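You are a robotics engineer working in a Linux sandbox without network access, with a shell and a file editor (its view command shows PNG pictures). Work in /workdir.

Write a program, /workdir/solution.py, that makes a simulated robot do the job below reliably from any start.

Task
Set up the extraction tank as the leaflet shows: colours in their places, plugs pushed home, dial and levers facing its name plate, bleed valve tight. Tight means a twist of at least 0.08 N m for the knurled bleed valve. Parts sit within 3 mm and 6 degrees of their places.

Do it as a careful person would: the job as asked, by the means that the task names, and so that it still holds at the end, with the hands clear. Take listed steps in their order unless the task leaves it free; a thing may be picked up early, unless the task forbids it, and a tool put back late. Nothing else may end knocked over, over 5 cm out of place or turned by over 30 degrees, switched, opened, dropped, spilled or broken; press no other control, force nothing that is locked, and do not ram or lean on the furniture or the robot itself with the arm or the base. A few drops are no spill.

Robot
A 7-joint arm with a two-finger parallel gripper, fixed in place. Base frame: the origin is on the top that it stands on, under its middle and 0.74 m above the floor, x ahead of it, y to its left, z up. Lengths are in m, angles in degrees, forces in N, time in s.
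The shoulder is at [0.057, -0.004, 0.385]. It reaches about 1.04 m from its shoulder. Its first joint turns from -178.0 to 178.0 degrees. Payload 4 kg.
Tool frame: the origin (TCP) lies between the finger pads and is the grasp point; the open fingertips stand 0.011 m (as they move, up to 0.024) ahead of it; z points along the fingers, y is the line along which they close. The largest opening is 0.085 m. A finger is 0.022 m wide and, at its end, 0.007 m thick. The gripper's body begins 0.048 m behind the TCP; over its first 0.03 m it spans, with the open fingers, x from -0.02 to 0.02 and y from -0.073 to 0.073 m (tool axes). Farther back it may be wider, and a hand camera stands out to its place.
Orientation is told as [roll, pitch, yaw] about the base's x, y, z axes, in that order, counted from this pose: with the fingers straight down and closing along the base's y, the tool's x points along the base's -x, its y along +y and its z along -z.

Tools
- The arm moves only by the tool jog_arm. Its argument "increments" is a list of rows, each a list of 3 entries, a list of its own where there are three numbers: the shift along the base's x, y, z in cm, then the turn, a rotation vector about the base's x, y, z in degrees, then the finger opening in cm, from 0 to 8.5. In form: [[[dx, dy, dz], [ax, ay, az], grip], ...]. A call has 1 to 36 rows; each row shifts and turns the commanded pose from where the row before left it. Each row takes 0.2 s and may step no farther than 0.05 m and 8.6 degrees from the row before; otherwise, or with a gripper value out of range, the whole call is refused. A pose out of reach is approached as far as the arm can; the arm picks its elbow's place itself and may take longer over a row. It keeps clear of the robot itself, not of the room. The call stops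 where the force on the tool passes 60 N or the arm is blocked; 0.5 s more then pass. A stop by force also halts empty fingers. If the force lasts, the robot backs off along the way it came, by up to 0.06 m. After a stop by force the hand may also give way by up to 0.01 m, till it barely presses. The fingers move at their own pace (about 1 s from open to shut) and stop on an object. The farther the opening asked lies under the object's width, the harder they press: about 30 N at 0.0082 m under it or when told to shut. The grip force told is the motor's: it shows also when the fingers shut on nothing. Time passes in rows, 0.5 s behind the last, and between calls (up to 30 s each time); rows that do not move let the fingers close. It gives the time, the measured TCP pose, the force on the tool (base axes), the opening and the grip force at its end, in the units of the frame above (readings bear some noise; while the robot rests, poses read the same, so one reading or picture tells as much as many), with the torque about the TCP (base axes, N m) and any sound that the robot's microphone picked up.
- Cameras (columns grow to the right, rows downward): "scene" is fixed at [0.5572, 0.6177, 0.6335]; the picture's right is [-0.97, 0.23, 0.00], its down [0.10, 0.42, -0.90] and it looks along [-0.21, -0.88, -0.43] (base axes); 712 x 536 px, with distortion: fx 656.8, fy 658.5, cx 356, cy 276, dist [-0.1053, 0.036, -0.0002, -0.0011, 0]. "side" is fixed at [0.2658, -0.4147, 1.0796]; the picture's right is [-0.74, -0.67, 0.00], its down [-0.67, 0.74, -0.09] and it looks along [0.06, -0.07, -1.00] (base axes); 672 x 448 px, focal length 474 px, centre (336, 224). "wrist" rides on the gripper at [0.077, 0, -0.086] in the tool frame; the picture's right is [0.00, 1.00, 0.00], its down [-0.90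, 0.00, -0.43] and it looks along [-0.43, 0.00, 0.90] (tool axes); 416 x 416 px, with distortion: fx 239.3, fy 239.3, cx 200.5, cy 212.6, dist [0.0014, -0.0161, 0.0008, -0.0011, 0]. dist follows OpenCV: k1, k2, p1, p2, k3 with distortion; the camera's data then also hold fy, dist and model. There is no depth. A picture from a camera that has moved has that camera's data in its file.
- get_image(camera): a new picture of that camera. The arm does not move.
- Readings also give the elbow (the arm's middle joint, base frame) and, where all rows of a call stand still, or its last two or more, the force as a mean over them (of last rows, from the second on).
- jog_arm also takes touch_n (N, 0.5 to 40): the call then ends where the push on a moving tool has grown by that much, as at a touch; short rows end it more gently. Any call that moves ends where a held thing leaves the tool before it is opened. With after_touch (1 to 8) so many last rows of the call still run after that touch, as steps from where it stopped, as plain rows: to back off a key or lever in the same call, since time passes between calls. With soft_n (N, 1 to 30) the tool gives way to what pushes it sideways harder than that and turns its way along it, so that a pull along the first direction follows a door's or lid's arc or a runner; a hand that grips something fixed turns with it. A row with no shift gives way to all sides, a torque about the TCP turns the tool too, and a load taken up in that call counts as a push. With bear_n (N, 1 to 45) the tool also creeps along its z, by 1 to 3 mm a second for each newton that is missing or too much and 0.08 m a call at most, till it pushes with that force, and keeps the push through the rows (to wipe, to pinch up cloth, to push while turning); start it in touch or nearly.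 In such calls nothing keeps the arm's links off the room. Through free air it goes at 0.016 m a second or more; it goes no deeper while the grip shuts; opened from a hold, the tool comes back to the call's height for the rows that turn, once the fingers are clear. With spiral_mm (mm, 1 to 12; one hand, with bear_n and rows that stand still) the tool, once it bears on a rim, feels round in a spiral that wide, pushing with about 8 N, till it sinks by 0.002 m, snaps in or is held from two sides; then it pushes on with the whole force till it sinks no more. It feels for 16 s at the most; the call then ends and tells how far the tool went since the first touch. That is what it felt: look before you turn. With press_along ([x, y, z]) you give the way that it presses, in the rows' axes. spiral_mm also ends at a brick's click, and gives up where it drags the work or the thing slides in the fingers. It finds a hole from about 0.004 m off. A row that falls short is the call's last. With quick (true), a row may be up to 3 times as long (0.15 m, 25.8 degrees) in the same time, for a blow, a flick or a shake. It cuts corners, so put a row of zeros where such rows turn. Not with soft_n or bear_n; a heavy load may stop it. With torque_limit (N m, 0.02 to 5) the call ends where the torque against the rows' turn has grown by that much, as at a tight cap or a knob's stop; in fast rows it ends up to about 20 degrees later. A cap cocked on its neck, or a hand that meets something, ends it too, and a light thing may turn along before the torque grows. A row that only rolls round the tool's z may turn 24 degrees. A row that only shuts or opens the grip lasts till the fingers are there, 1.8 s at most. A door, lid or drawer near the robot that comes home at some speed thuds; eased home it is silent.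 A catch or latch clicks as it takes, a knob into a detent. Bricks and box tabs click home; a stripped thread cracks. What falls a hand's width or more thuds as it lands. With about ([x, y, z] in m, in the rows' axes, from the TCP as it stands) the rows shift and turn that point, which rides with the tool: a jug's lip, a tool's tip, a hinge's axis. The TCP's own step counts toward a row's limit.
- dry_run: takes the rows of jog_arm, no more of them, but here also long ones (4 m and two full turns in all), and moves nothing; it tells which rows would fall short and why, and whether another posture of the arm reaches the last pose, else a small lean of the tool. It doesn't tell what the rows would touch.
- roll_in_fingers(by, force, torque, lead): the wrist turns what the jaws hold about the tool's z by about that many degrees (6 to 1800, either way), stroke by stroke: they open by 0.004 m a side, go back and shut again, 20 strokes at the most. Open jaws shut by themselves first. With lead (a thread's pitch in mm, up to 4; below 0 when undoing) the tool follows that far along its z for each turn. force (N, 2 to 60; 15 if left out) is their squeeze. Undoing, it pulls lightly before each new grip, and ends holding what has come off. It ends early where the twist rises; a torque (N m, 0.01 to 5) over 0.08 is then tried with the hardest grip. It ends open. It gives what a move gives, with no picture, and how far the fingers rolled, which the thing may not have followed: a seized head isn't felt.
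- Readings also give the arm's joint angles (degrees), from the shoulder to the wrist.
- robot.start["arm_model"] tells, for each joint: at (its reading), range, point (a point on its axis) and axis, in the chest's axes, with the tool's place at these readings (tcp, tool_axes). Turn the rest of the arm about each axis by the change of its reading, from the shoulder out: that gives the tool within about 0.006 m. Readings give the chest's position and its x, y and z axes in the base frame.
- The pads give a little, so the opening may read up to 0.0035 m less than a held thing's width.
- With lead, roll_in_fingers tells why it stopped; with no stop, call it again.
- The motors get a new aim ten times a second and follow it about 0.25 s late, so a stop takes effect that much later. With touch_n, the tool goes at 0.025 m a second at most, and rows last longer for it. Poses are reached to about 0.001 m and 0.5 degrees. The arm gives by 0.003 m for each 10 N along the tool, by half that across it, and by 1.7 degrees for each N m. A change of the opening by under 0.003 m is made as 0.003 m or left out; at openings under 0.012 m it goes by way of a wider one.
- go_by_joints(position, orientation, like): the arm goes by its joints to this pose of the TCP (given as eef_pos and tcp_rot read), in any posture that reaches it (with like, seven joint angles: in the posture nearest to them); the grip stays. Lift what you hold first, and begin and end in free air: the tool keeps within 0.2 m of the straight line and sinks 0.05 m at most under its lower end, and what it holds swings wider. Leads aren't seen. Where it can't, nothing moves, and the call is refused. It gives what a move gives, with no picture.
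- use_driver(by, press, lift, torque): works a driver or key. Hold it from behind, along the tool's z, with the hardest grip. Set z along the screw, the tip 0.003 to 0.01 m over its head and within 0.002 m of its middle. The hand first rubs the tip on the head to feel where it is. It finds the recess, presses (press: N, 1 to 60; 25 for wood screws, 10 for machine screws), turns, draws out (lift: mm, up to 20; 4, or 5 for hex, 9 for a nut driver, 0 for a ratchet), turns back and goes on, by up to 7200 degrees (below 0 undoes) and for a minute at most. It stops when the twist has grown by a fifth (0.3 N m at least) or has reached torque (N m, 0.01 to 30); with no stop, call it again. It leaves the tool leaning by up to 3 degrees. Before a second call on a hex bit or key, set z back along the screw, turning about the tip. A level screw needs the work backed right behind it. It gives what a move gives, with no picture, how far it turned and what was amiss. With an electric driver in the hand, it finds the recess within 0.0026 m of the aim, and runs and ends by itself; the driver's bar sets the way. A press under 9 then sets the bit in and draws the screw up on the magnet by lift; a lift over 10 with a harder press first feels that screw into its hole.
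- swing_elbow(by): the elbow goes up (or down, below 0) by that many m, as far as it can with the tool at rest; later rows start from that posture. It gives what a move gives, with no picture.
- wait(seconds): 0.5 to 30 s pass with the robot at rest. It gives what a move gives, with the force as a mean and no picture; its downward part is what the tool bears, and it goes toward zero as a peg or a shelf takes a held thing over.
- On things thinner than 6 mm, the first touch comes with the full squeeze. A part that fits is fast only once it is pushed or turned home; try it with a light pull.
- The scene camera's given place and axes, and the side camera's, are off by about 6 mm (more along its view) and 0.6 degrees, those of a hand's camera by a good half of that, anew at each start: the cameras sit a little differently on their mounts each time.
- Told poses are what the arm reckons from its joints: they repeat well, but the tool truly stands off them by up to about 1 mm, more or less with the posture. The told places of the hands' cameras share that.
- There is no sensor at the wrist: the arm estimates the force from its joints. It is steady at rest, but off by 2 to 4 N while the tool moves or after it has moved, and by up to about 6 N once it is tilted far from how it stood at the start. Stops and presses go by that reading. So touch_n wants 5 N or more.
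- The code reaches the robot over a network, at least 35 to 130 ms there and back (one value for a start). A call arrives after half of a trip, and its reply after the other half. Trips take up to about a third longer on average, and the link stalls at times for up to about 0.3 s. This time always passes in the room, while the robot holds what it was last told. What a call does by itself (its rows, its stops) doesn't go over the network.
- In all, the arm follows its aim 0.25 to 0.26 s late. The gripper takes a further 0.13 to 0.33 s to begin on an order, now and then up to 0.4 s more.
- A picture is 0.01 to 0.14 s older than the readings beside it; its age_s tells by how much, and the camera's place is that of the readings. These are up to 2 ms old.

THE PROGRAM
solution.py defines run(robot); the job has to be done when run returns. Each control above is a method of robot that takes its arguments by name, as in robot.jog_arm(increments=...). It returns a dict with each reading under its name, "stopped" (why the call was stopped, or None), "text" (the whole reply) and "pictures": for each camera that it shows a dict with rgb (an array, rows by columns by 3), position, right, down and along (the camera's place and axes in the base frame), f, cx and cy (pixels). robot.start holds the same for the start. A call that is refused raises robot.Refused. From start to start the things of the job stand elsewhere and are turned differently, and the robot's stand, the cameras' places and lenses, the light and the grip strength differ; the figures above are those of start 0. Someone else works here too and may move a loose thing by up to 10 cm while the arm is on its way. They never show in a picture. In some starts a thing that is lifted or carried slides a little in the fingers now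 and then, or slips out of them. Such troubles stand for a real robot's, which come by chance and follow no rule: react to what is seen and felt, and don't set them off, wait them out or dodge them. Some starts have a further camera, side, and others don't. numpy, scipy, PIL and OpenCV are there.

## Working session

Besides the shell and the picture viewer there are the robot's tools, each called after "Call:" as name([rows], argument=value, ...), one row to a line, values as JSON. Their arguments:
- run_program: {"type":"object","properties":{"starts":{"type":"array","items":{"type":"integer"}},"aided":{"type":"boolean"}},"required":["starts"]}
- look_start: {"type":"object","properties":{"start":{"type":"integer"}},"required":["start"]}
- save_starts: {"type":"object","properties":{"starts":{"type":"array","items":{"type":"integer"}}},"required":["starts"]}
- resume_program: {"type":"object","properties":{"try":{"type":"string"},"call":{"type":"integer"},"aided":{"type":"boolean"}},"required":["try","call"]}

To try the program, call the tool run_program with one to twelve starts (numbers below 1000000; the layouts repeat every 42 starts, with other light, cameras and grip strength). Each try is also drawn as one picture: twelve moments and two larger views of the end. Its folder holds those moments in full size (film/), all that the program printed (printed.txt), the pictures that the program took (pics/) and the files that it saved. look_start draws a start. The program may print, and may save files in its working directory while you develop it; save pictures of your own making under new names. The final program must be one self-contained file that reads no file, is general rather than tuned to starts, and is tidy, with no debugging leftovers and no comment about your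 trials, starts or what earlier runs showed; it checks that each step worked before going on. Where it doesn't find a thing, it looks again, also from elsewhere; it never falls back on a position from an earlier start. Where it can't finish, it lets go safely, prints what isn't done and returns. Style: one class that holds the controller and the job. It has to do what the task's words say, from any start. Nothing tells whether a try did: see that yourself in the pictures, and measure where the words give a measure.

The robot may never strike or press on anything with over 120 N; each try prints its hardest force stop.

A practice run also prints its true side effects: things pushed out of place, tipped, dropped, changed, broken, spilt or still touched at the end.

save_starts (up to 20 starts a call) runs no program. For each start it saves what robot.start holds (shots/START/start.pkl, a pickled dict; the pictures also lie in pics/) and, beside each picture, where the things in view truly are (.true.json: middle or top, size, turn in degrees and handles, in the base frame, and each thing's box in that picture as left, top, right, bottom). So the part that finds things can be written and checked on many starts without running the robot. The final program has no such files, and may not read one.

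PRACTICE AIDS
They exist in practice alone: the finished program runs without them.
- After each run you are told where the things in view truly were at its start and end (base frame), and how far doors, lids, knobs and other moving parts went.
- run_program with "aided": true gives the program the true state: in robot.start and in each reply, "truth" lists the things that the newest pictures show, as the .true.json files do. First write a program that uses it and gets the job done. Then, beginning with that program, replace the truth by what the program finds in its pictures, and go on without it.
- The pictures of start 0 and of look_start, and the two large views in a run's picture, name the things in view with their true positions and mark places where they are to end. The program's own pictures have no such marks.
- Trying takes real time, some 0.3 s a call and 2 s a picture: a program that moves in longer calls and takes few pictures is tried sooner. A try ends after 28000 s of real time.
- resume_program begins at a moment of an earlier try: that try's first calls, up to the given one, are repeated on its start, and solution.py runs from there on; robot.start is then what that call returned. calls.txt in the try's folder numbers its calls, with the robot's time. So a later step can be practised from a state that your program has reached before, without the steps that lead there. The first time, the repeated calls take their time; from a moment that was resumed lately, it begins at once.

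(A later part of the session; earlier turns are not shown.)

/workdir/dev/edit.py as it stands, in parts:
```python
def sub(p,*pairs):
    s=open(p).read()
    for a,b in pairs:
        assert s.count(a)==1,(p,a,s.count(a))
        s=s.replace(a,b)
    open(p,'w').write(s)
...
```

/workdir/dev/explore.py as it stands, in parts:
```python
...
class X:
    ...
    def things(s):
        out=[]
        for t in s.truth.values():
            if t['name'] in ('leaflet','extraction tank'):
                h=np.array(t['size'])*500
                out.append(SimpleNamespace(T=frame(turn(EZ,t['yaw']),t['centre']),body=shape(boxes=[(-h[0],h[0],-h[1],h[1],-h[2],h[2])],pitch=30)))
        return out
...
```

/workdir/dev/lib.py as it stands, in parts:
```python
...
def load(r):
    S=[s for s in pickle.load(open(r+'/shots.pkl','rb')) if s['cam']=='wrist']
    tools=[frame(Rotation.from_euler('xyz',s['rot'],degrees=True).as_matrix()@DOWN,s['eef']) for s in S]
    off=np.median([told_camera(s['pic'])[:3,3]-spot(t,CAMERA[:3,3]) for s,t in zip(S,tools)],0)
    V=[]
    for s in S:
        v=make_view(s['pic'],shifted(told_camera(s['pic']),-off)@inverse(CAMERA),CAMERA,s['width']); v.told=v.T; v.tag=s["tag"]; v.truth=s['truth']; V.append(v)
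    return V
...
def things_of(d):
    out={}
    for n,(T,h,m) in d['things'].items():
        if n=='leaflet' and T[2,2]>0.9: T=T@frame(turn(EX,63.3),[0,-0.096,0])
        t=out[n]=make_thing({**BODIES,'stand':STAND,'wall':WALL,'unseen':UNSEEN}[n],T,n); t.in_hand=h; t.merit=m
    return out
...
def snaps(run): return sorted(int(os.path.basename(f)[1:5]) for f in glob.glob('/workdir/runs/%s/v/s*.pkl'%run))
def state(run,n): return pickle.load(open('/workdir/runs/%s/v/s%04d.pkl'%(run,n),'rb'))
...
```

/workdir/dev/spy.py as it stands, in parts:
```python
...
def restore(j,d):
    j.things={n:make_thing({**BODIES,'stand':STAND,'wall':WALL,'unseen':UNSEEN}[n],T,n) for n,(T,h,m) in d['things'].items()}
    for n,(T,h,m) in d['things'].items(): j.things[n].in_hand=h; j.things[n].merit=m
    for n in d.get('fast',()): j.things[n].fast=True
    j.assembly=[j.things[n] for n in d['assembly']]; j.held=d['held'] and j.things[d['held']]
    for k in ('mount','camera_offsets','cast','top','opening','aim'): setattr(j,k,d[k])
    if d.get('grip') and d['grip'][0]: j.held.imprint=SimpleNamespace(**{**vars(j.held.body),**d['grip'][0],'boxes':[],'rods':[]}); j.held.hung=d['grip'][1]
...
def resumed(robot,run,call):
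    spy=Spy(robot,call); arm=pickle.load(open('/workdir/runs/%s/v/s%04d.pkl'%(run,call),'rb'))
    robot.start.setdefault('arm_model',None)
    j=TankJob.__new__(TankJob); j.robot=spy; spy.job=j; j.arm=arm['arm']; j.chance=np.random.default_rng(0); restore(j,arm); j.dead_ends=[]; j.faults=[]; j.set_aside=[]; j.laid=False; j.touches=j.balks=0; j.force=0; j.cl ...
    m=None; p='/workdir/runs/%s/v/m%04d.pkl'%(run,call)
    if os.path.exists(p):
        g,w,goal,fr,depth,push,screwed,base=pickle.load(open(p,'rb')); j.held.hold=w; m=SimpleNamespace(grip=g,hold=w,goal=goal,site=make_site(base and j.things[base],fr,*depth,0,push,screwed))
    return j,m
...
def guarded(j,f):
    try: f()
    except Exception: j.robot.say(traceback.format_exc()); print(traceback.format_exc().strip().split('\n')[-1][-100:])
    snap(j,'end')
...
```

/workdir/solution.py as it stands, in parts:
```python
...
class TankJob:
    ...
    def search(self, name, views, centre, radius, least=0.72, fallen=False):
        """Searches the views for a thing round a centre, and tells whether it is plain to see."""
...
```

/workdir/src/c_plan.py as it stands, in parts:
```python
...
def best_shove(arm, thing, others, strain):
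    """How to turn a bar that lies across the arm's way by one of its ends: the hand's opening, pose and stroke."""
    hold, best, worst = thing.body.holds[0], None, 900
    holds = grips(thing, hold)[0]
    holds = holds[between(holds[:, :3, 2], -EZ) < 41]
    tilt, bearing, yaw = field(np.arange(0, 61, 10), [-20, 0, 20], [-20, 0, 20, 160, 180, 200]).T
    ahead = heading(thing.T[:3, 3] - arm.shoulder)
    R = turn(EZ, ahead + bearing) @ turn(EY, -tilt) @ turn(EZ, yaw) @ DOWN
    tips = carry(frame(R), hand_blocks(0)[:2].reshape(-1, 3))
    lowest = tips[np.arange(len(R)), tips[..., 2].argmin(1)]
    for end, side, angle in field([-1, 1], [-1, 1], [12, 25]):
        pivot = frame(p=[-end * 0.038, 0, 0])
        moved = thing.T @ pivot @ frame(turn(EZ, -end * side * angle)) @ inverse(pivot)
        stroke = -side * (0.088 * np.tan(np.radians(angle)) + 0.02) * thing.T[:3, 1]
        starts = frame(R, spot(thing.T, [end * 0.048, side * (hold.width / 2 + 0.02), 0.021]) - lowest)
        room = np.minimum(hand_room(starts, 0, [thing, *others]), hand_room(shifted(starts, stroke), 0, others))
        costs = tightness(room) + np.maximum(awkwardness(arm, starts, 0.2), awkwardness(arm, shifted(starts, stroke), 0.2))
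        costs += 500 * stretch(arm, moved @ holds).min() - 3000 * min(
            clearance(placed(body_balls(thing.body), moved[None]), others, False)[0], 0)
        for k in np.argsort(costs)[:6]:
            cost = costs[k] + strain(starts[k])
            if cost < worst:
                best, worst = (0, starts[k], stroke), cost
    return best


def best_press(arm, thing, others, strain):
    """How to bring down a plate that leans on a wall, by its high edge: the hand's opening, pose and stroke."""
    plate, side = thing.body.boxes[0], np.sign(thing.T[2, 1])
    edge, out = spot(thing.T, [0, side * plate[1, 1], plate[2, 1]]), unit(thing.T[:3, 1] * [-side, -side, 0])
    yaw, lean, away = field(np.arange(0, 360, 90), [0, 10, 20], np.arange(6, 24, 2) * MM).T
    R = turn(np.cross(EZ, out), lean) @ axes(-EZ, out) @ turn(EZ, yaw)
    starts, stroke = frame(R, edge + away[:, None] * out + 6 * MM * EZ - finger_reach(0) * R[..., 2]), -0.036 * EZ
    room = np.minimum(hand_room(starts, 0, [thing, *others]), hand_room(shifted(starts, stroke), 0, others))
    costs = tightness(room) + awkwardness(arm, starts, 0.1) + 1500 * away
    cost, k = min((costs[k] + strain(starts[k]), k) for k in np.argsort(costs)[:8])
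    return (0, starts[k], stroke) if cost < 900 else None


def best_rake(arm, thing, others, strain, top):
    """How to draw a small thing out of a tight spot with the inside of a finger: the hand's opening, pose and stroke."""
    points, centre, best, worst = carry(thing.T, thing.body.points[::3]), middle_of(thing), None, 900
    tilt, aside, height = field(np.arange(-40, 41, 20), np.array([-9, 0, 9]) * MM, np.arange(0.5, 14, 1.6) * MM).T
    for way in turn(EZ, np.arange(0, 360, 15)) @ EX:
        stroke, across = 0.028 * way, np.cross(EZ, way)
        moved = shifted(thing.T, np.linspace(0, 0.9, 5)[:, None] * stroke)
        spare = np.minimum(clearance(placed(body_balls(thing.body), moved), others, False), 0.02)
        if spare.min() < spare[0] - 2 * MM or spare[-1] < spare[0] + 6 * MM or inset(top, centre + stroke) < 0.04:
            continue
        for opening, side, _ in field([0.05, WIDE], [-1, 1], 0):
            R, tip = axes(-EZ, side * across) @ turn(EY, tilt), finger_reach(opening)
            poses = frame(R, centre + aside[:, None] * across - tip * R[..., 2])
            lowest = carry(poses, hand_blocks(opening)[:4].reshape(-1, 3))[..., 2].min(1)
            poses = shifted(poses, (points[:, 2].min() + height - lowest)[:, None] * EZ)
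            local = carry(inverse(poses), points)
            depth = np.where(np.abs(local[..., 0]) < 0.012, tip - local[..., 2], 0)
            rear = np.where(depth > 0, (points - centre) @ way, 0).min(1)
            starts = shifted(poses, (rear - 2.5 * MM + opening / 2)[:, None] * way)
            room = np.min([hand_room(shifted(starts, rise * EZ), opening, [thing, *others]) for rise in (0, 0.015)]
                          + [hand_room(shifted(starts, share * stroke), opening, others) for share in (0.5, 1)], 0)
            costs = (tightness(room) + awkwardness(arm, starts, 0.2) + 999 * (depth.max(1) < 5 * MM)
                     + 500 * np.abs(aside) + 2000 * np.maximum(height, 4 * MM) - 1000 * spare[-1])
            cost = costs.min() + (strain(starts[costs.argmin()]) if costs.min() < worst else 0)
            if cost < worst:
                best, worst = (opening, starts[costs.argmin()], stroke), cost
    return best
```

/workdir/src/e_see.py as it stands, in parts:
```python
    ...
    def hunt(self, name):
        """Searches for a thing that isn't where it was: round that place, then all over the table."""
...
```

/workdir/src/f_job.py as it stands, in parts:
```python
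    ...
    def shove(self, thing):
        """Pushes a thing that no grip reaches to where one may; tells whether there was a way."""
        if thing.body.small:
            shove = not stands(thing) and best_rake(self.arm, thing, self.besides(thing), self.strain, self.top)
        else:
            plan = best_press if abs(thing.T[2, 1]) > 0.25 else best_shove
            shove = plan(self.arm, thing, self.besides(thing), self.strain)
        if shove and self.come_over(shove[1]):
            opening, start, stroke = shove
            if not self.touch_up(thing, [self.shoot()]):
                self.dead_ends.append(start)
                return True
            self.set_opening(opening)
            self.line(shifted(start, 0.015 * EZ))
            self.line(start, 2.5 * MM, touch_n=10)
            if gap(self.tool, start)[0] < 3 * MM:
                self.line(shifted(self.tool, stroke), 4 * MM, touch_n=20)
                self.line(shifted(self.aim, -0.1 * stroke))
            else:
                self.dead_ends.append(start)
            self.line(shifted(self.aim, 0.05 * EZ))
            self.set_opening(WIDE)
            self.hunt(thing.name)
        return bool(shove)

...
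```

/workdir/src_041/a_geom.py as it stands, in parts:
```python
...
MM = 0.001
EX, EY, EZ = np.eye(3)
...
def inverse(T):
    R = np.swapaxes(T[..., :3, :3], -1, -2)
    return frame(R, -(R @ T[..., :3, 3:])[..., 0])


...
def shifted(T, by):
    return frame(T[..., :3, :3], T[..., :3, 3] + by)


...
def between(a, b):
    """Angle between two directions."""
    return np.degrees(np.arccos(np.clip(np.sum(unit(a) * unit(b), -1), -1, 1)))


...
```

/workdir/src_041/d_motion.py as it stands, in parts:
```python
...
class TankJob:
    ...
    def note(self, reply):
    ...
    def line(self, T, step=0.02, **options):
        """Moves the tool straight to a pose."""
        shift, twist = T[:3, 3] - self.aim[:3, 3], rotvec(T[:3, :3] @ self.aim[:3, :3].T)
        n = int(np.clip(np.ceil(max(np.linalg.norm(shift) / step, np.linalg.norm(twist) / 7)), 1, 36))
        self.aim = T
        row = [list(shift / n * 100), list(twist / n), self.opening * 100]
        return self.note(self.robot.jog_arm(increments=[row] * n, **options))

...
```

Call:
resume_program(try="041_start193", call=104, aided=false)

```text
start 193: the program ran to its end; ended at 1678 s after 437 calls; force stops 0; side effects: none; picture: runs/043_start193/film.png
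truly, at the start (base frame, m): extraction tank middle [0.588, 0.351, 0.036], turned 76.0 degrees; white tube rack middle [0.855, 0.372, 0.021], turned 174.0 degrees; teal tank lid middle [0.843, 0.252, 0.021], turned 174.0 degrees; red collection tube middle [0.341, 0.175, 0.025], turned 15.0 degrees; yellow collection tube middle [0.302, 0.164, 0.025], turned 104.0 degrees; blue collection tube middle [0.42, 0.22, 0.031], turned -180.0 degrees; vacuum gauge middle [0.287, 0.443, 0.013], turned -85.0 degrees; knurled bleed valve middle [0.33, 0.39, 0.024], turned -180.0 degrees; white stopcock middle [0.428, 0.248, 0.027], turned 94.0 degrees; red sorbent cartridge middle [0.274, 0.225, 0.013], turned 161.0 degrees; white stopcock middle [0.25, 0.16, 0.006], turned 136.0 degrees; yellow sorbent cartridge middle [0.234, 0.379, 0.01], turned -25.0 degrees; white stopcock middle [0.264, 0.259, 0.006], turned -166.0 degrees; blue sorbent cartridge middle [0.411, 0.129, 0.01], turned -62.0 degrees; leaflet middle [0.563, -0.06, 0.133], turned -179.0 degrees
truly, at the end (base frame, m): extraction tank middle [0.588, 0.351, 0.036], turned 76.0 degrees; white tube rack middle [0.589, 0.351, 0.025], turned 76.0 degrees; teal tank lid middle [0.843, 0.252, 0.021], turned 174.0 degrees; red collection tube middle [0.341, 0.175, 0.025], turned 15.0 degrees; yellow collection tube middle [0.302, 0.164, 0.025], turned 104.0 degrees; blue collection tube middle [0.42, 0.22, 0.031], turned -180.0 degrees; vacuum gauge middle [0.287, 0.443, 0.013], turned -85.0 degrees; knurled bleed valve middle [0.33, 0.39, 0.024], turned -180.0 degrees; white stopcock middle [0.428, 0.248, 0.027], turned 94.0 degrees; red sorbent cartridge middle [0.274, 0.225, 0.013], turned 161.0 degrees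; white stopcock middle [0.25, 0.16, 0.006], turned 136.0 degrees; yellow sorbent cartridge middle [0.234, 0.379, 0.01], turned -25.0 degrees; white stopcock middle [0.264, 0.259, 0.006], turned -166.0 degrees; blue sorbent cartridge middle [0.411, 0.129, 0.01], turned -62.0 degrees; cartridge board middle [0.37, 0.305, 0.012], turned -180.0 degrees; lid board middle [0.849, 0.307, 0.003], turned 174.0 degrees
```

```bash
cd /workdir; grep -E "touch=20|choose|put|take|Stuck|isn't" runs/043_start193/log.txt | cut -c1-150 | head -40; export OMP_NUM_THREADS=1; python - <<'E'
exec(open('/workdir/dev/lib2.py').read())
run='043_start193'
for n in snaps(run)[2::3]:
    th=things_of(state(run,n)); D=inverse(th['tank'].T)@th['rack'].T
    print(n,(D[1:3,3]/MM).round(0),'t%.0f'%between(D[:3,2],EZ),end=' | ')
E
```

```text
 choose none
    124 351s jog_ [ -0.5  -0.2 -36.6] touch=20 p [569.7 356.1  80.3] F [-6.  -5.5 15.9] M [ 19. -56.  -2.] w0.0 g30 
 choose none
    149 441s jog_ [  0.3  -0.1 -35.9] touch=20 p [569.3 356.4  80.5] F [-2.3 -4.5  2.1] M [ 54. -39.   0.] w0.0 g32 stop 9: TOUCH
 choose none
    174 520s jog_ [ -0.4  -0.2 -36.2] touch=20 p [569.4 356.7  80.7] F [-1.  -2.5  3.9] M [ 29. -22. -11.] w0.0 g29 stop 10: TOUCH
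 choose none
    199 601s jog_ [ -0.2   0.3 -36.3] touch=20 p [569.5 357.   80.1] F [ 1.8 -3.2 -0.3] M [78. 25. -3.] w0.0 g31 stop 10: TOUCH
 choose none
    224 680s jog_ [ -0.    0.  -36.2] touch=20 p [570.  356.8  80. ] F [ 0.4 -3.5  1.2] M [50.  2. -1.] w0.0 g26 stop 10: TOUCH
 choose none
    249 757s jog_ [  0.6   0.  -35.4] touch=20 p [569.8 356.8  79.4] F [-0.6 -3.7  0.9] M [41. -8. 16.] w0.0 g28 stop 9: TOUCH
 choose none
    274 835s jog_ [ -0.2  -0.1 -36.2] touch=20 p [569.8 357.2  79.5] F [ 0.1 -3.4  1.5] M [32.  8. 10.] w0.0 g30 stop 10: TOUCH
 choose none
    299 915s jog_ [ -0.3  -0.2 -36.1] touch=20 p [569.6 357.1  79.4] F [-0.9 -5.5  1.8] M [ 64. -33.  -3.] w0.0 g24 stop 10: TOUCH
 choose none
    324 994s jog_ [ -0.2  -0.5 -36.7] touch=20 p [569.5 356.2  79. ] F [ 1.7 -3.2  3.2] M [ 42.  -5. -13.] w0.0 g32 stop 10: TOUCH
 choose none
    353 1122s jog_ [ -0.3   0.  -35.8] touch=20 p [570.2 357.9  78.5] F [ 0.6 -2.4  0.8] M [40. 18.  8.] w0.0 g32 stop 9: TOUCH
 choose rack  -> tank cost 13.2 w32.0 pick21 place0 cam- tip [ 4.   0.  23.5]
 take False
 choose rack  -> tank cost 11.2 w32.0 pick20 place0 cam+ tip [-4.   0.  23.5]
 take False
 choose rack  -> tank cost 12.3 w32.0 pick19 place0 cam+ tip [12.  -0.  23.5]
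 take False
 choose none
    392 1232s jog_ [  0.4   0.7 -35.3] touch=20 p [569.8 357.2  78.3] F [ 1.6 -3.2  2.1] M [44. 12. 12.] w0.0 g32 stop 6: TOUCH
 choose none
    417 1309s jog_ [  0.4   0.2 -36. ] touch=20 p [569.6 357.1  78. ] F [-0.4 -1.6  2.5] M [ 23. -23.  10.] w0.0 g31 stop 10: TOUCH
 choose none
    442 1388s jog_ [ -0.3   0.1 -36.5] touch=20 p [569.3 357.1  78.1] F [ 0.4 -2.6 -0.3] M [67. 18.  5.] w0.0 g30 stop 10: TOUCH
 choose none
    467 1465s jog_ [ -0.4  -0.4 -36.5] touch=20 p [569.5 357.2  77.9] F [ 0.6 -1.3  1.9] M [ 45. -28.  14.] w0.0 g32 stop 9: TOUCH
 choose none
    492 1542s jog_ [ -0.5  -0.6 -36.6] touch=20 p [569.7 356.6  76.6] F [ 1.3 -4.   0.5] M [58.  3. -3.] w0.0 g28 stop 10: TOUCH
 choose none
    517 1621s jog_ [ -0.   -0.2 -35.9] touch=20 p [567.8 357.2  58.4] F [-2.7 -5.4  4. ] M [89. 12. 17.] w0.0 g32 
118 [15. 43.] t53 | 143 [14. 38.] t44 | 168 [14. 38.] t44 | 193 [14. 38.] t44 | 218 [14. 38.] t44 | 243 [14. 37.] t43 | 268 [13. 37.] t43 | 293 [13. 38.] t43 | 318 [13. 37.] t42 | 347 [13. 36.] t42 | 372 [10. 36.] t21 | 386 [10. 34.] t27 | 411 [13. 37.] t41 | 436 [12. 36.] t41 | 461 [12. 36.] t40 | 486 [12. 35.] t40 | 511 [11. 35.] t38 | 537 [-1. 10.] t0 | 
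```

```bash
cd /workdir; export OMP_NUM_THREADS=1; python - <<'E'
import sys; sys.path.insert(0,'dev')
from edit import sub,span
sub('src/c_plan.py',
('''    """How to bring down a plate that leans on a wall, by its high edge: the hand's opening, pose and stroke."""
''','''    """How to rub down a plate that leans on a wall, by its high edge: the hand's opening, pose and strokes."""
'''),
('''    return (0, starts[k], stroke) if cost < 900 else None
''','''    return (0, starts[k], [stroke + way * thing.T[:3, 0] for way in (0.025, -0.025) * 6]) if cost < 900 else None
'''),
('best, worst = (0, starts[k], stroke), cost','best, worst = (0, starts[k], [stroke]), cost'),
('best, worst = (opening, starts[costs.argmin()], stroke), cost','best, worst = (opening, starts[costs.argmin()], [stroke]), cost'),
("ends: the hand's opening, pose and stroke.","ends: the hand's opening, pose and strokes."),
("finger: the hand's opening, pose and stroke.","finger: the hand's opening, pose and strokes."))
sub('src/f_job.py',
('opening, start, stroke = shove','opening, start, strokes = shove'),
('''                self.line(shifted(self.tool, stroke), 4 * MM, touch_n=20)
                self.line(shifted(self.aim, -0.1 * stroke))
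''','''                for stroke in strokes:
                    if not self.line(shifted(start, stroke), 4 * MM, touch_n=20)["stopped"] and self.force < 8:
                        break
                self.line(shifted(self.aim, -0.1 * stroke))
'''))
E
cat > dev/x1.py <<'E'
def run(robot):
    j,m=resumed(robot,'041_start193',82); d=pickle.load(open('/workdir/runs/041_start193/v/0106.pkl','rb'))['state']; top=j.top; restore(j,d); j.top=top; j.aim=None; j.robot.n=104; j.note(robot.start)
    def f():
        j.hunt('rack')
        for _ in range(2):
            if j.things['rack'].T[2,2]>0.95: break
            j.shove(j.things['rack'])
    guarded(j,f)
E
dev/mk.sh dev/x1.py
```

```text
(no output)
```

Call:
resume_program(try="041_start193", call=104, aided=false)

```text
start 193: the program ran to its end; ended at 397 s after 32 calls; force stops 0; side effects: none; picture: runs/044_start193/film.png
truly, at the start (base frame, m): extraction tank middle [0.588, 0.351, 0.036], turned 76.0 degrees; white tube rack middle [0.855, 0.372, 0.021], turned 174.0 degrees; teal tank lid middle [0.843, 0.252, 0.021], turned 174.0 degrees; red collection tube middle [0.341, 0.175, 0.025], turned 15.0 degrees; yellow collection tube middle [0.302, 0.164, 0.025], turned 104.0 degrees; blue collection tube middle [0.42, 0.22, 0.031], turned -180.0 degrees; vacuum gauge middle [0.287, 0.443, 0.013], turned -85.0 degrees; knurled bleed valve middle [0.33, 0.39, 0.024], turned -180.0 degrees; white stopcock middle [0.428, 0.248, 0.027], turned 94.0 degrees; red sorbent cartridge middle [0.274, 0.225, 0.013], turned 161.0 degrees; white stopcock middle [0.25, 0.16, 0.006], turned 136.0 degrees; yellow sorbent cartridge middle [0.234, 0.379, 0.01], turned -25.0 degrees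; white stopcock middle [0.264, 0.259, 0.006], turned -166.0 degrees; blue sorbent cartridge middle [0.411, 0.129, 0.01], turned -62.0 degrees; leaflet middle [0.563, -0.06, 0.133], turned -179.0 degrees
truly, at the end (base frame, m): extraction tank middle [0.588, 0.35, 0.036], turned 76.0 degrees; white tube rack middle [0.589, 0.351, 0.025], turned 76.0 degrees; teal tank lid middle [0.843, 0.252, 0.021], turned 174.0 degrees; red collection tube middle [0.341, 0.175, 0.025], turned 15.0 degrees; yellow collection tube middle [0.302, 0.164, 0.025], turned 104.0 degrees; blue collection tube middle [0.42, 0.22, 0.031], turned -180.0 degrees; vacuum gauge middle [0.287, 0.443, 0.013], turned -85.0 degrees; knurled bleed valve middle [0.33, 0.39, 0.024], turned -180.0 degrees; white stopcock middle [0.428, 0.248, 0.027], turned 94.0 degrees; red sorbent cartridge middle [0.274, 0.225, 0.013], turned 161.0 degrees; white stopcock middle [0.25, 0.16, 0.006], turned 136.0 degrees; yellow sorbent cartridge middle [0.234, 0.379, 0.01], turned -25.0 degrees; white stopcock middle [0.264, 0.259, 0.006], turned -166.0 degrees; blue sorbent cartridge middle [0.411, 0.129, 0.01], turned -62.0 degrees; lid board middle [0.849, 0.307, 0.003], turned 174.0 degrees; cartridge board middle [0.37, 0.305, 0.012], turned -180.0 degrees
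```

```bash
cd /workdir; grep -E "touch=|confirm" runs/044_start193/log.txt | cut -c1-140; rm -rf src_044; cp -r src src_044; cat src/*.py > solution.py; python -m pyflakes solution.py; python - <<'E'
import ast,re
s=open('/workdir/solution.py').read(); t=ast.parse(s)
names=[n.name for n in ast.walk(t) if isinstance(n,(ast.FunctionDef,ast.ClassDef))]+[x.id for n in t.body if isinstance(n,ast.Assign) for x in ast.walk(n.targets[0]) if isinstance(x,ast.Name)]
print('unused',[n for n in names if len(re.findall(r'\b%s\b'%n,s))<2])
print('long',[(i+1,len(l)) for i,l in enumerate(s.split('\n')) if len(l)>125]); print(len(s.split('\n')),'lines')
print([l for l in s.split('\n') if re.search(r'\b(open|print|pickle|truth|trial run|earlier|start \d)\b\(?',l) and 'opening' not in l][:20])
E
cat src/a_geom.py src/b_cam.py src/c_kin.py
```

```text
  confirm 114 rack 2 True 0.83 
    119 344s jog_ [  0.   0. -15.] touch=10 p [567.5 355.1 105.2] F [ 0.  -3.  -0.3] M [43. 10. 13.] w0.0 g32 
    120 348s jog_ [ -5.1 -24.5 -36.4] touch=20 p [564.7 337.4  80.4] F [ 0.2  1.4 12.6] M [ 73. -23. -12.] w0.0 g30 
    121 351s jog_ [10.2 48.9  0.8] touch=20 p [572.5 380.8  70.5] F [-2.2 -1.5 -1. ] M [ 20. -43.   8.] w0.0 g32 
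  confirm 136 rack 2 True 1.08 
unused ['tool_rotation', 'run', '__init__']
long [(620, 132), (1025, 130), (1035, 131), (1355, 130), (1430, 128), (1558, 133), (1683, 126), (2125, 126), (2198, 132)]
2246 lines
['    """Turns a gauge\'s frame round if the dial\'s needle and print show on its +y side rather than its -y side."""', '        """Takes the open hand to a little above a pose; tells whether it got there."""', '        print(f"Not done: {\'; \'.join(self.faults)}." if self.faults else "The extraction tank is set up.")']
"""Sets up the extraction tank as its leaflet shows.

Every part is found in the hand camera's pictures by fitting a model of it, is moved with a
grasp that is checked for reach and room, and is looked at again after each move.
Lengths are in metres and angles in degrees, except in the tables of shapes (millimetres).
"""
from contextlib import suppress
from functools import lru_cache
from types import SimpleNamespace

import cv2
import numpy as np
from scipy.spatial import ConvexHull
from scipy.spatial.transform import Rotation

MM = 0.001
EX, EY, EZ = np.eye(3)
DOWN = np.diag([-1.0, 1.0, -1.0])


# ---------------------------------------------------------------- frames

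def unit(v):
    v = np.asarray(v, float)
    return v / np.maximum(np.linalg.norm(v, axis=-1, keepdims=True), 1e-12)


def turn(axis, degrees):
    """Rotation matrices about an axis, for one angle or many."""
    return Rotation.from_rotvec(unit(axis) * np.radians(degrees)[..., None]).as_matrix()


def rotvec(R):
    return Rotation.from_matrix(R).as_rotvec(degrees=True)


def frame(R=np.eye(3), p=(0, 0, 0)):
    R, p = np.asarray(R, float), np.asarray(p, float)
    T = np.zeros(np.broadcast_shapes(R.shape[:-2], p.shape[:-1]) + (4, 4))
    T[..., :3, :3], T[..., :3, 3], T[..., 3, 3] = R, p, 1
    return T


def inverse(T):
    R = np.swapaxes(T[..., :3, :3], -1, -2)
    return frame(R, -(R @ T[..., :3, 3:])[..., 0])


def carry(T, points):
    """Points (n, 3) as seen from outside the frame or frames T."""
    return points @ np.swapaxes(T[..., :3, :3], -1, -2) + T[..., None, :3, 3]


def spot(T, point):
    return T[..., :3, :3] @ np.asarray(point, float) + T[..., :3, 3]


def shifted(T, by):
    return frame(T[..., :3, :3], T[..., :3, 3] + by)


def axes(z, x):
    """Rotation whose z is the given one and whose x is as near as can be to the given one."""
    z = unit(z)
    y = unit(np.cross(z, x))
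    return np.stack([np.cross(y, z), y, np.broadcast_to(z, y.shape)], -1)


def between(a, b):
    """Angle between two directions."""
    return np.degrees(np.arccos(np.clip(np.sum(unit(a) * unit(b), -1), -1, 1)))


def heading(v):
    return np.degrees(np.arctan2(v[..., 1], v[..., 0]))


def wrap(angle):
    return (angle + 180) % 360 - 180


def swing(a, b):
    """Rotation vector of the shortest turn from direction a to direction b."""
    return unit(np.cross(a, b)) * between(a, b)[..., None]


def from_rotvec(v):
    return Rotation.from_rotvec(v, degrees=True).as_matrix()


def gap(A, B):
    """Distance and angle between two frames."""
    return (np.linalg.norm(A[:3, 3] - B[:3, 3]),
            np.linalg.norm(rotvec(A[:3, :3] @ B[:3, :3].T)))


def lean_and_yaw(R):
    """A tool orientation as a lean from straight down (rotation vector) and a yaw."""
    lean = swing(-EZ, R[..., :, 2])
    upright = from_rotvec(-lean) @ R
    return lean, heading(-upright[..., :, 0])


def tool_rotation(lean, yaw):
    return from_rotvec(lean) @ turn(EZ, yaw) @ DOWN


# ---------------------------------------------------------------- pictures

CAMERA = frame(axes([-0.4301, 0, 0.9027], EY), [0.077, 0, -0.087])
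HUES = {"red": (-8, 20, 0.33), "orange": (-55, 16, 0.42), "yellow": (-87, 15, 0.4),
        "blue": (140, 16, 0.52), "teal": (180, 14, 0.36)}


def lens_of(picture):
    return SimpleNamespace(
        f=np.array([picture["f"], picture.get("fy", picture["f"])], float),
        centre=np.array([picture["cx"], picture["cy"]], float) - 0.5,
        dist=np.array(picture.get("dist", np.zeros(5)), float),
        size=np.array(picture["rgb"].shape[1::-1]))


def told_camera(picture):
    R = axes(picture["along"], picture["right"])
    return frame(R, picture["position"])


def to_pixels(lens, local):
    """Pixels of points given in the camera's frame; points out of its cone land far outside."""
    z = np.maximum(local[..., 2], 1e-4)
    x, y = local[..., 0] / z, local[..., 1] / z
    r2 = np.minimum(x * x + y * y, 2.0)
    k1, k2, p1, p2, k3 = lens.dist
    gain = 1 + r2 * (k1 + r2 * (k2 + r2 * k3))
    xy, near = x * y, r2 < 2.0
    u = x * gain + near * (2 * p1 * xy + p2 * (r2 + 2 * x * x))
    v = y * gain + near * (p1 * (r2 + 2 * y * y) + 2 * p2 * xy)
    return np.stack([u, v], -1) * lens.f + lens.centre


def project(view, points):
    return to_pixels(view.lens, (points - view.T[:3, 3]) @ view.T[:3, :3])


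def sample(image, pixels):
    """Bilinear values of an image at pixels (..., 2); zero outside."""
    flat = np.clip(pixels, -9, 9999).reshape(-1, 2).astype(np.float32)
    grid = np.concatenate([flat, np.zeros((-len(flat) % 1024, 2), np.float32)]).reshape(-1, 1024, 2)
    if not len(flat):
        return np.zeros(pixels.shape[:-1] + image.shape[2:], image.dtype)
    values = cv2.remap(image, grid, None, cv2.INTER_LINEAR)
    return values.reshape((-1,) + image.shape[2:])[:len(flat)].reshape(pixels.shape[:-1] + image.shape[2:])


# ---------------------------------------------------------------- the arm

def measure_arm(start):
    """Shoulder position, link lengths and joint ranges from the robot's own model."""
    model = start["arm_model"]
    points, directions = np.array(model["point"]), np.array(model["axis"])
    along = lambda a, b, k: abs((np.asarray(a) - b) @ directions[k])
    shoulder = np.array([points[0, 0], points[0, 1], points[1, 2]])
    return SimpleNamespace(
        shoulder=np.array(start["chest position"]) + shoulder @ np.array(start["chest axes"]),
        upper=along(points[3], points[1], 2), fore=along(points[5], points[3], 4),
        hand=along(model["tcp"], points[5], 6), range=np.array(model["range"]))


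def forward(arm, q):
    """Elbow, wrist and tool pose for joint angles (n, 7)."""
    R = turn(EZ, q[:, 0]) @ turn(EY, q[:, 1])
    elbow = arm.shoulder + arm.upper * R[:, :, 2]
    R = R @ turn(-EZ, q[:, 2]) @ turn(EY, q[:, 3])
    wrist = elbow + arm.fore * R[:, :, 2]
    R = R @ turn(-EZ, q[:, 4]) @ turn(EY, q[:, 5]) @ turn(-EZ, q[:, 6] + 180)
    return elbow, wrist, frame(R, wrist + arm.hand * R[:, :, 2])


def stretch(arm, T):
    """Distance from shoulder to wrist at tool poses."""
    return np.linalg.norm(T[..., :3, 3] - arm.hand * T[..., :3, 2] - arm.shoulder, axis=-1)


def in_reach(arm, T):
    d = stretch(arm, T)
    return (d > 0.26) & (d < arm.upper + arm.fore - 0.008)


def pulled_in(arm, T):
    """The pose, drawn toward the shoulder if it is out of reach."""
    out = T[:3, 3] - arm.hand * T[:3, 2] - arm.shoulder
    return shifted(T, -unit(out) * max(np.linalg.norm(out) - (arm.upper + arm.fore - 0.012), 0))


def steered(arm, joints, place):
    """Joint angles, with the shoulder's and the elbow's changed so that the tool is at a place."""
    steps = np.eye(7)[[0, 1, 3]]
    for _ in range(8):
        here, *moved = forward(arm, np.r_[[joints], joints + steps])[2][:, :3, 3]
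        change = np.linalg.lstsq((moved - here).T, place - here, rcond=0.05)[0]
        joints = np.clip(joints + np.clip(change, -12, 12) @ steps, *(arm.range + [4, -4]).T)
    return joints


def straight_legs(arm, start, end, bulge, splits=3):
    """Stops between two postures, so set that the tool keeps within so much of the straight line between them."""
    path = forward(arm, np.linspace(start, end, 9))[2][:, :3, 3]
    line = np.linspace(path[0], path[-1], 9)
    if not splits or np.linalg.norm(path - line, axis=1).max() < bulge and path[:, 2].min() > line[:, 2].min() - 0.035:
        return [end]
    middle = steered(arm, (start + end) / 2, line[4])
    return [q for leg in ((start, middle), (middle, end)) for q in straight_legs(arm, *leg, bulge, splits - 1)]


def postures(arm, T, swings):
    """Joint angles (2 * len(swings), 7) that reach a pose with the elbow swung so far from the top."""
    wrist = T[:3, 3] - arm.hand * T[:3, 2]
    d = np.clip(np.linalg.norm(wrist - arm.shoulder), 0.15, arm.upper + arm.fore - 1e-4)
    u = unit(wrist - arm.shoulder)
    side = unit(np.cross(EZ, u))
    a = np.radians(np.asarray(swings, float))[:, None]
    up = np.cos(a) * np.cross(u, side) + np.sin(a) * side
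    foot = (arm.upper ** 2 - arm.fore ** 2 + d ** 2) / (2 * d)
    elbow = arm.shoulder + u * foot + up * np.sqrt(max(arm.upper ** 2 - foot ** 2, 0))
    hinge, upper, fore = np.cross(up, u), unit(elbow - arm.shoulder), unit(wrist - elbow)

    def ball(R, sign):
        """The three angles of a z-y-z joint."""
        first = np.degrees(np.arctan2(sign * R[:, 1, 2], sign * R[:, 0, 2]))
        both = np.degrees(np.arctan2(R[:, 1, 0] - R[:, 0, 1], R[:, 0, 0] + R[:, 1, 1]))
        return first, sign * np.degrees(np.arccos(np.clip(R[:, 2, 2], -1, 1))), wrap(both - first)

    q1, q2, q3 = ball(axes(upper, np.cross(hinge, upper)), np.where(upper[:, :2] @ u[:2] < 0, -1, 1))
    W = np.swapaxes(axes(fore, np.cross(hinge, fore)), 1, 2) @ T[:3, :3] @ turn(EZ, 180)
    found = []
    for sign in (1, -1):
        q5, q6, q7 = ball(W, sign)
        found.append(np.stack([q1, q2, -q3, between(upper, fore), -q5, q6, -q7], 1))
    return np.concatenate(found)


@lru_cache(None)
def hand_balls(width):
    """Points on the hand's surface and balls along its neck: rows of x, y, z, radius."""
    balls = [[0, 0, z, 0.04] for z in np.arange(-0.12, -0.24, -0.02)]
    for k, block in enumerate(hand_blocks(width)):
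        pitch = 0.006 if k < 4 else 0.012
        quads = block.reshape(2, 4, 3)[:, [0, 1, 3, 2]].reshape(2, 2, 2, 3)
        sizes = [np.linalg.norm(np.diff(quads, axis=a), axis=-1).max() for a in range(3)]
        weights = [np.linspace([1, 0], [0, 1], int(np.ceil(s / pitch)) + 1) for s in sizes]
        grid = np.einsum("ai,bj,ck,ijkd->abcd", *weights, quads)
        skin = np.ones(grid.shape[:3], bool)
        skin[1:-1, 1:-1, 1:-1] = False
        balls += [[*p, 0] for p in grid[skin]]
    return np.array(balls)


def body_balls(body):
    """Balls and points that stand for a carried body: rows of x, y, z, radius."""
    points = body.points[::max(1, len(body.points) // 150)]
    return np.c_[points, np.zeros(len(points))]


def arm_balls(arm, q):
    """Balls (n, m, 4) along the links for joint angles (n, 7)."""
    elbow, wrist, tool = forward(arm, q)
    links = [(arm.shoulder + 0 * elbow, elbow, 0.058), (elbow, wrist, 0.055),
             (wrist, spot(tool, [0, 0, -0.24]), 0.052)]
    return np.stack([np.c_[a + s * (b - a), np.full(len(q), r)]
                     for a, b, r in links for s in np.linspace(0.1, 1, 7)], 1)


def own_room(arm, q, balls):
    """How near balls that ride with the tool come to the upper arm, for joint angles (n, 7)."""
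    elbow, _, tool = forward(arm, q)
    points, axis = carry(tool, balls[:, :3]) - arm.shoulder, unit(elbow - arm.shoulder)[:, None]
    along = np.clip(np.sum(points * axis, -1, keepdims=True), -0.1, arm.upper)
    return np.min(np.linalg.norm(points - along * axis, axis=-1) - balls[:, 3], 1) - 0.065


def clearance(balls, things, table=True):
    """Least distance between each group of balls (n, m, 4) and the things or the table, up to 3 cm."""
    flat = balls.reshape(-1, 4)
    bottoms = flat[:, 2] - flat[:, 3]
    least = np.minimum(bottoms, 0.03) if table else np.full(len(flat), 0.03)
    for thing in things:
        corners = carry(thing.T, thing.body.corners)
        low, high = corners.min(0) - 0.03, corners.max(0) + 0.03
        near = np.flatnonzero(bottoms < high[2])
        for k in (0, 1):
            near = near[np.abs(flat[near, k] - (low[k] + high[k]) / 2) < (high[k] - low[k]) / 2 + flat[near, 3]]
        if len(near):
            d = distance_to(thing.body, carry(inverse(thing.T), flat[near, :3])) - flat[near, 3]
            least[near] = np.minimum(least[near], d)
    return least.reshape(balls.shape[:-1]).min(-1)


def placed(balls, T):
    """Balls (m, 4) carried by frames (n, 4, 4)."""
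    return np.concatenate([carry(T, balls[:, :3]), np.broadcast_to(balls[:, 3:], (len(T), len(balls), 1))], -1)
python3.13: No module named pyflakes
```

```bash
cd /workdir; grep -n "lean_and_yaw" src/*.py | cut -c1-160; awk 'length>122 {print FILENAME":"FNR": "$0}' src/*.py
```

```text
src/a_geom.py:97:def lean_and_yaw(R):
src/e_see.py:42:            cost += np.abs(wrap(lean_and_yaw(tools[:, :3, :3])[1] - yaw))
src/e_see.py:225:                views += self.look_at(centre + level * EZ, 0.3, unlike=views, yaw=lean_and_yaw(self.tool[:3, :3])[1] + 60)
src/a_shape.py:92:     return SimpleNamespace(body=body, T=T, name=name, merit=0, fast=False, in_hand=None, hold=None, imprint=None, hung=None)
src/b_fit.py:146:                    [0.15 * MM] * 3, [0.02 * degree] * 2, 0.3 * degree, ([0.7 * MM] * 3 + [0.07 * degree] * 3) * len(views)]
src/b_search.py:120:     places = np.stack(np.meshgrid(centre[0] + steps, centre[1] + steps, centre[2] + np.array(body.heights) * MM), -1).reshape(-1, 3)
src/b_search.py:121:     places = places[(np.linalg.norm(places[:, :2] - centre[:2], axis=1) < radius) & (inset(top, places) > -0.7 * body.size)]
src/c_parts.py:91:     holds=[shank(14.9, 9, 35), hold(26.4, stations((0, -5.8, 12), (0, -5.8, 30), 1), EY, 10, firm=False), lengthwise(35, 2)]
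src/c_parts.py:92:     + [hold(26, stations((s * 2.4, -6.6, 12), (s * 2.4, -6.6, 30), 0.5), turn(EZ, -s * 18) @ EY, -4, flat=True) for s in (-1, 1)])
src/c_parts.py:99:     mark=("black", [0, 0, 46], 12), heights=[11, 20, 30, 45, 55], foot=4.5 * MM, berths=[4.5], berth_depth=11, round=False,
src/c_parts.py:102:     + [hold(41.4, stations((0, -9, 46), (0, 9, 46), 1), turn(EY, roll) @ EX, 6 + abs(roll) / 4) for roll in (0, -25, 25, -50, 50)])
src/c_plan.py:87:     return np.where(room > 0.4 * MM, 4 * np.maximum(GAP - 0.2 * MM - room, 0) / MM + np.maximum(8 - room / MM, 0) / 4, 999)
src/c_plan.py:196:         costs = tightness(room) + np.maximum(awkwardness(arm, starts, 0.2), awkwardness(arm, shifted(starts, stroke), 0.2))
src/d_motion.py:39:         if self.aim is None or reply["stopped"] or self.force < 6 and np.any(np.greater(gap(self.aim, self.tool), (2 * MM, 1.2))):
src/d_motion.py:114:         return np.all(self.rooms(np.linspace(start, end, int(sweep / 0.012 + np.abs(end - start)[4:].max() / 3) + 3)) > margins)
src/d_motion.py:122:         """Joint angles to pass on the way to the given ones, none near a barred one; a load keeps near the straight line."""
src/d_motion.py:155:         """Takes the tool to a pose in free air, by other ways where the robot won't take one; tells whether it got there."""
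src/e_see.py:62:             found += candidates(tumbled(body) if fallen else body, views, others, centre, radius, self.top, self.chance, breadth)[:1]
src/e_see.py:113:                 views.extend(self.look_at(point, 0.49, (0, 15, 25), side=EZ - unit(point) * (np.linalg.norm(point) - 0.5)))
src/e_see.py:187:             there |= self.search(thing.name, views, middle_of(thing) * [1, 1, 0], 0.06, thing.merit + 0.03 if there else 0.75)
src/f_job.py:40:         return sorted((t for t in self.loose() if t is not thing and apart(t, thing) < 0.03), key=lambda t: apart(t, thing))
src/f_job.py:43:         """The next move: a thing to its site, to a hole of the board or to a better place, or a neighbour out of its way."""
src/f_job.py:325:         return thing.merit > 0.55 and np.linalg.norm(spot(goal, thing.body.middle) - middle_of(thing)) < 3 * MM and turned < 5
src/f_job.py:375:                 if not self.drag(thing, frame(turn(EZ, np.clip(askew, -65, 65)), thing.T[:3, 3]) @ frame(p=-thing.T[:3, 3])):
src/f_job.py:398:             **{f"{c} cartridge": make_site(lid, all_round(at(x, 0, 47.5)), 0.009, 0.0026, push=True) for c, x in zip(COLOURS, ROW)}}
```

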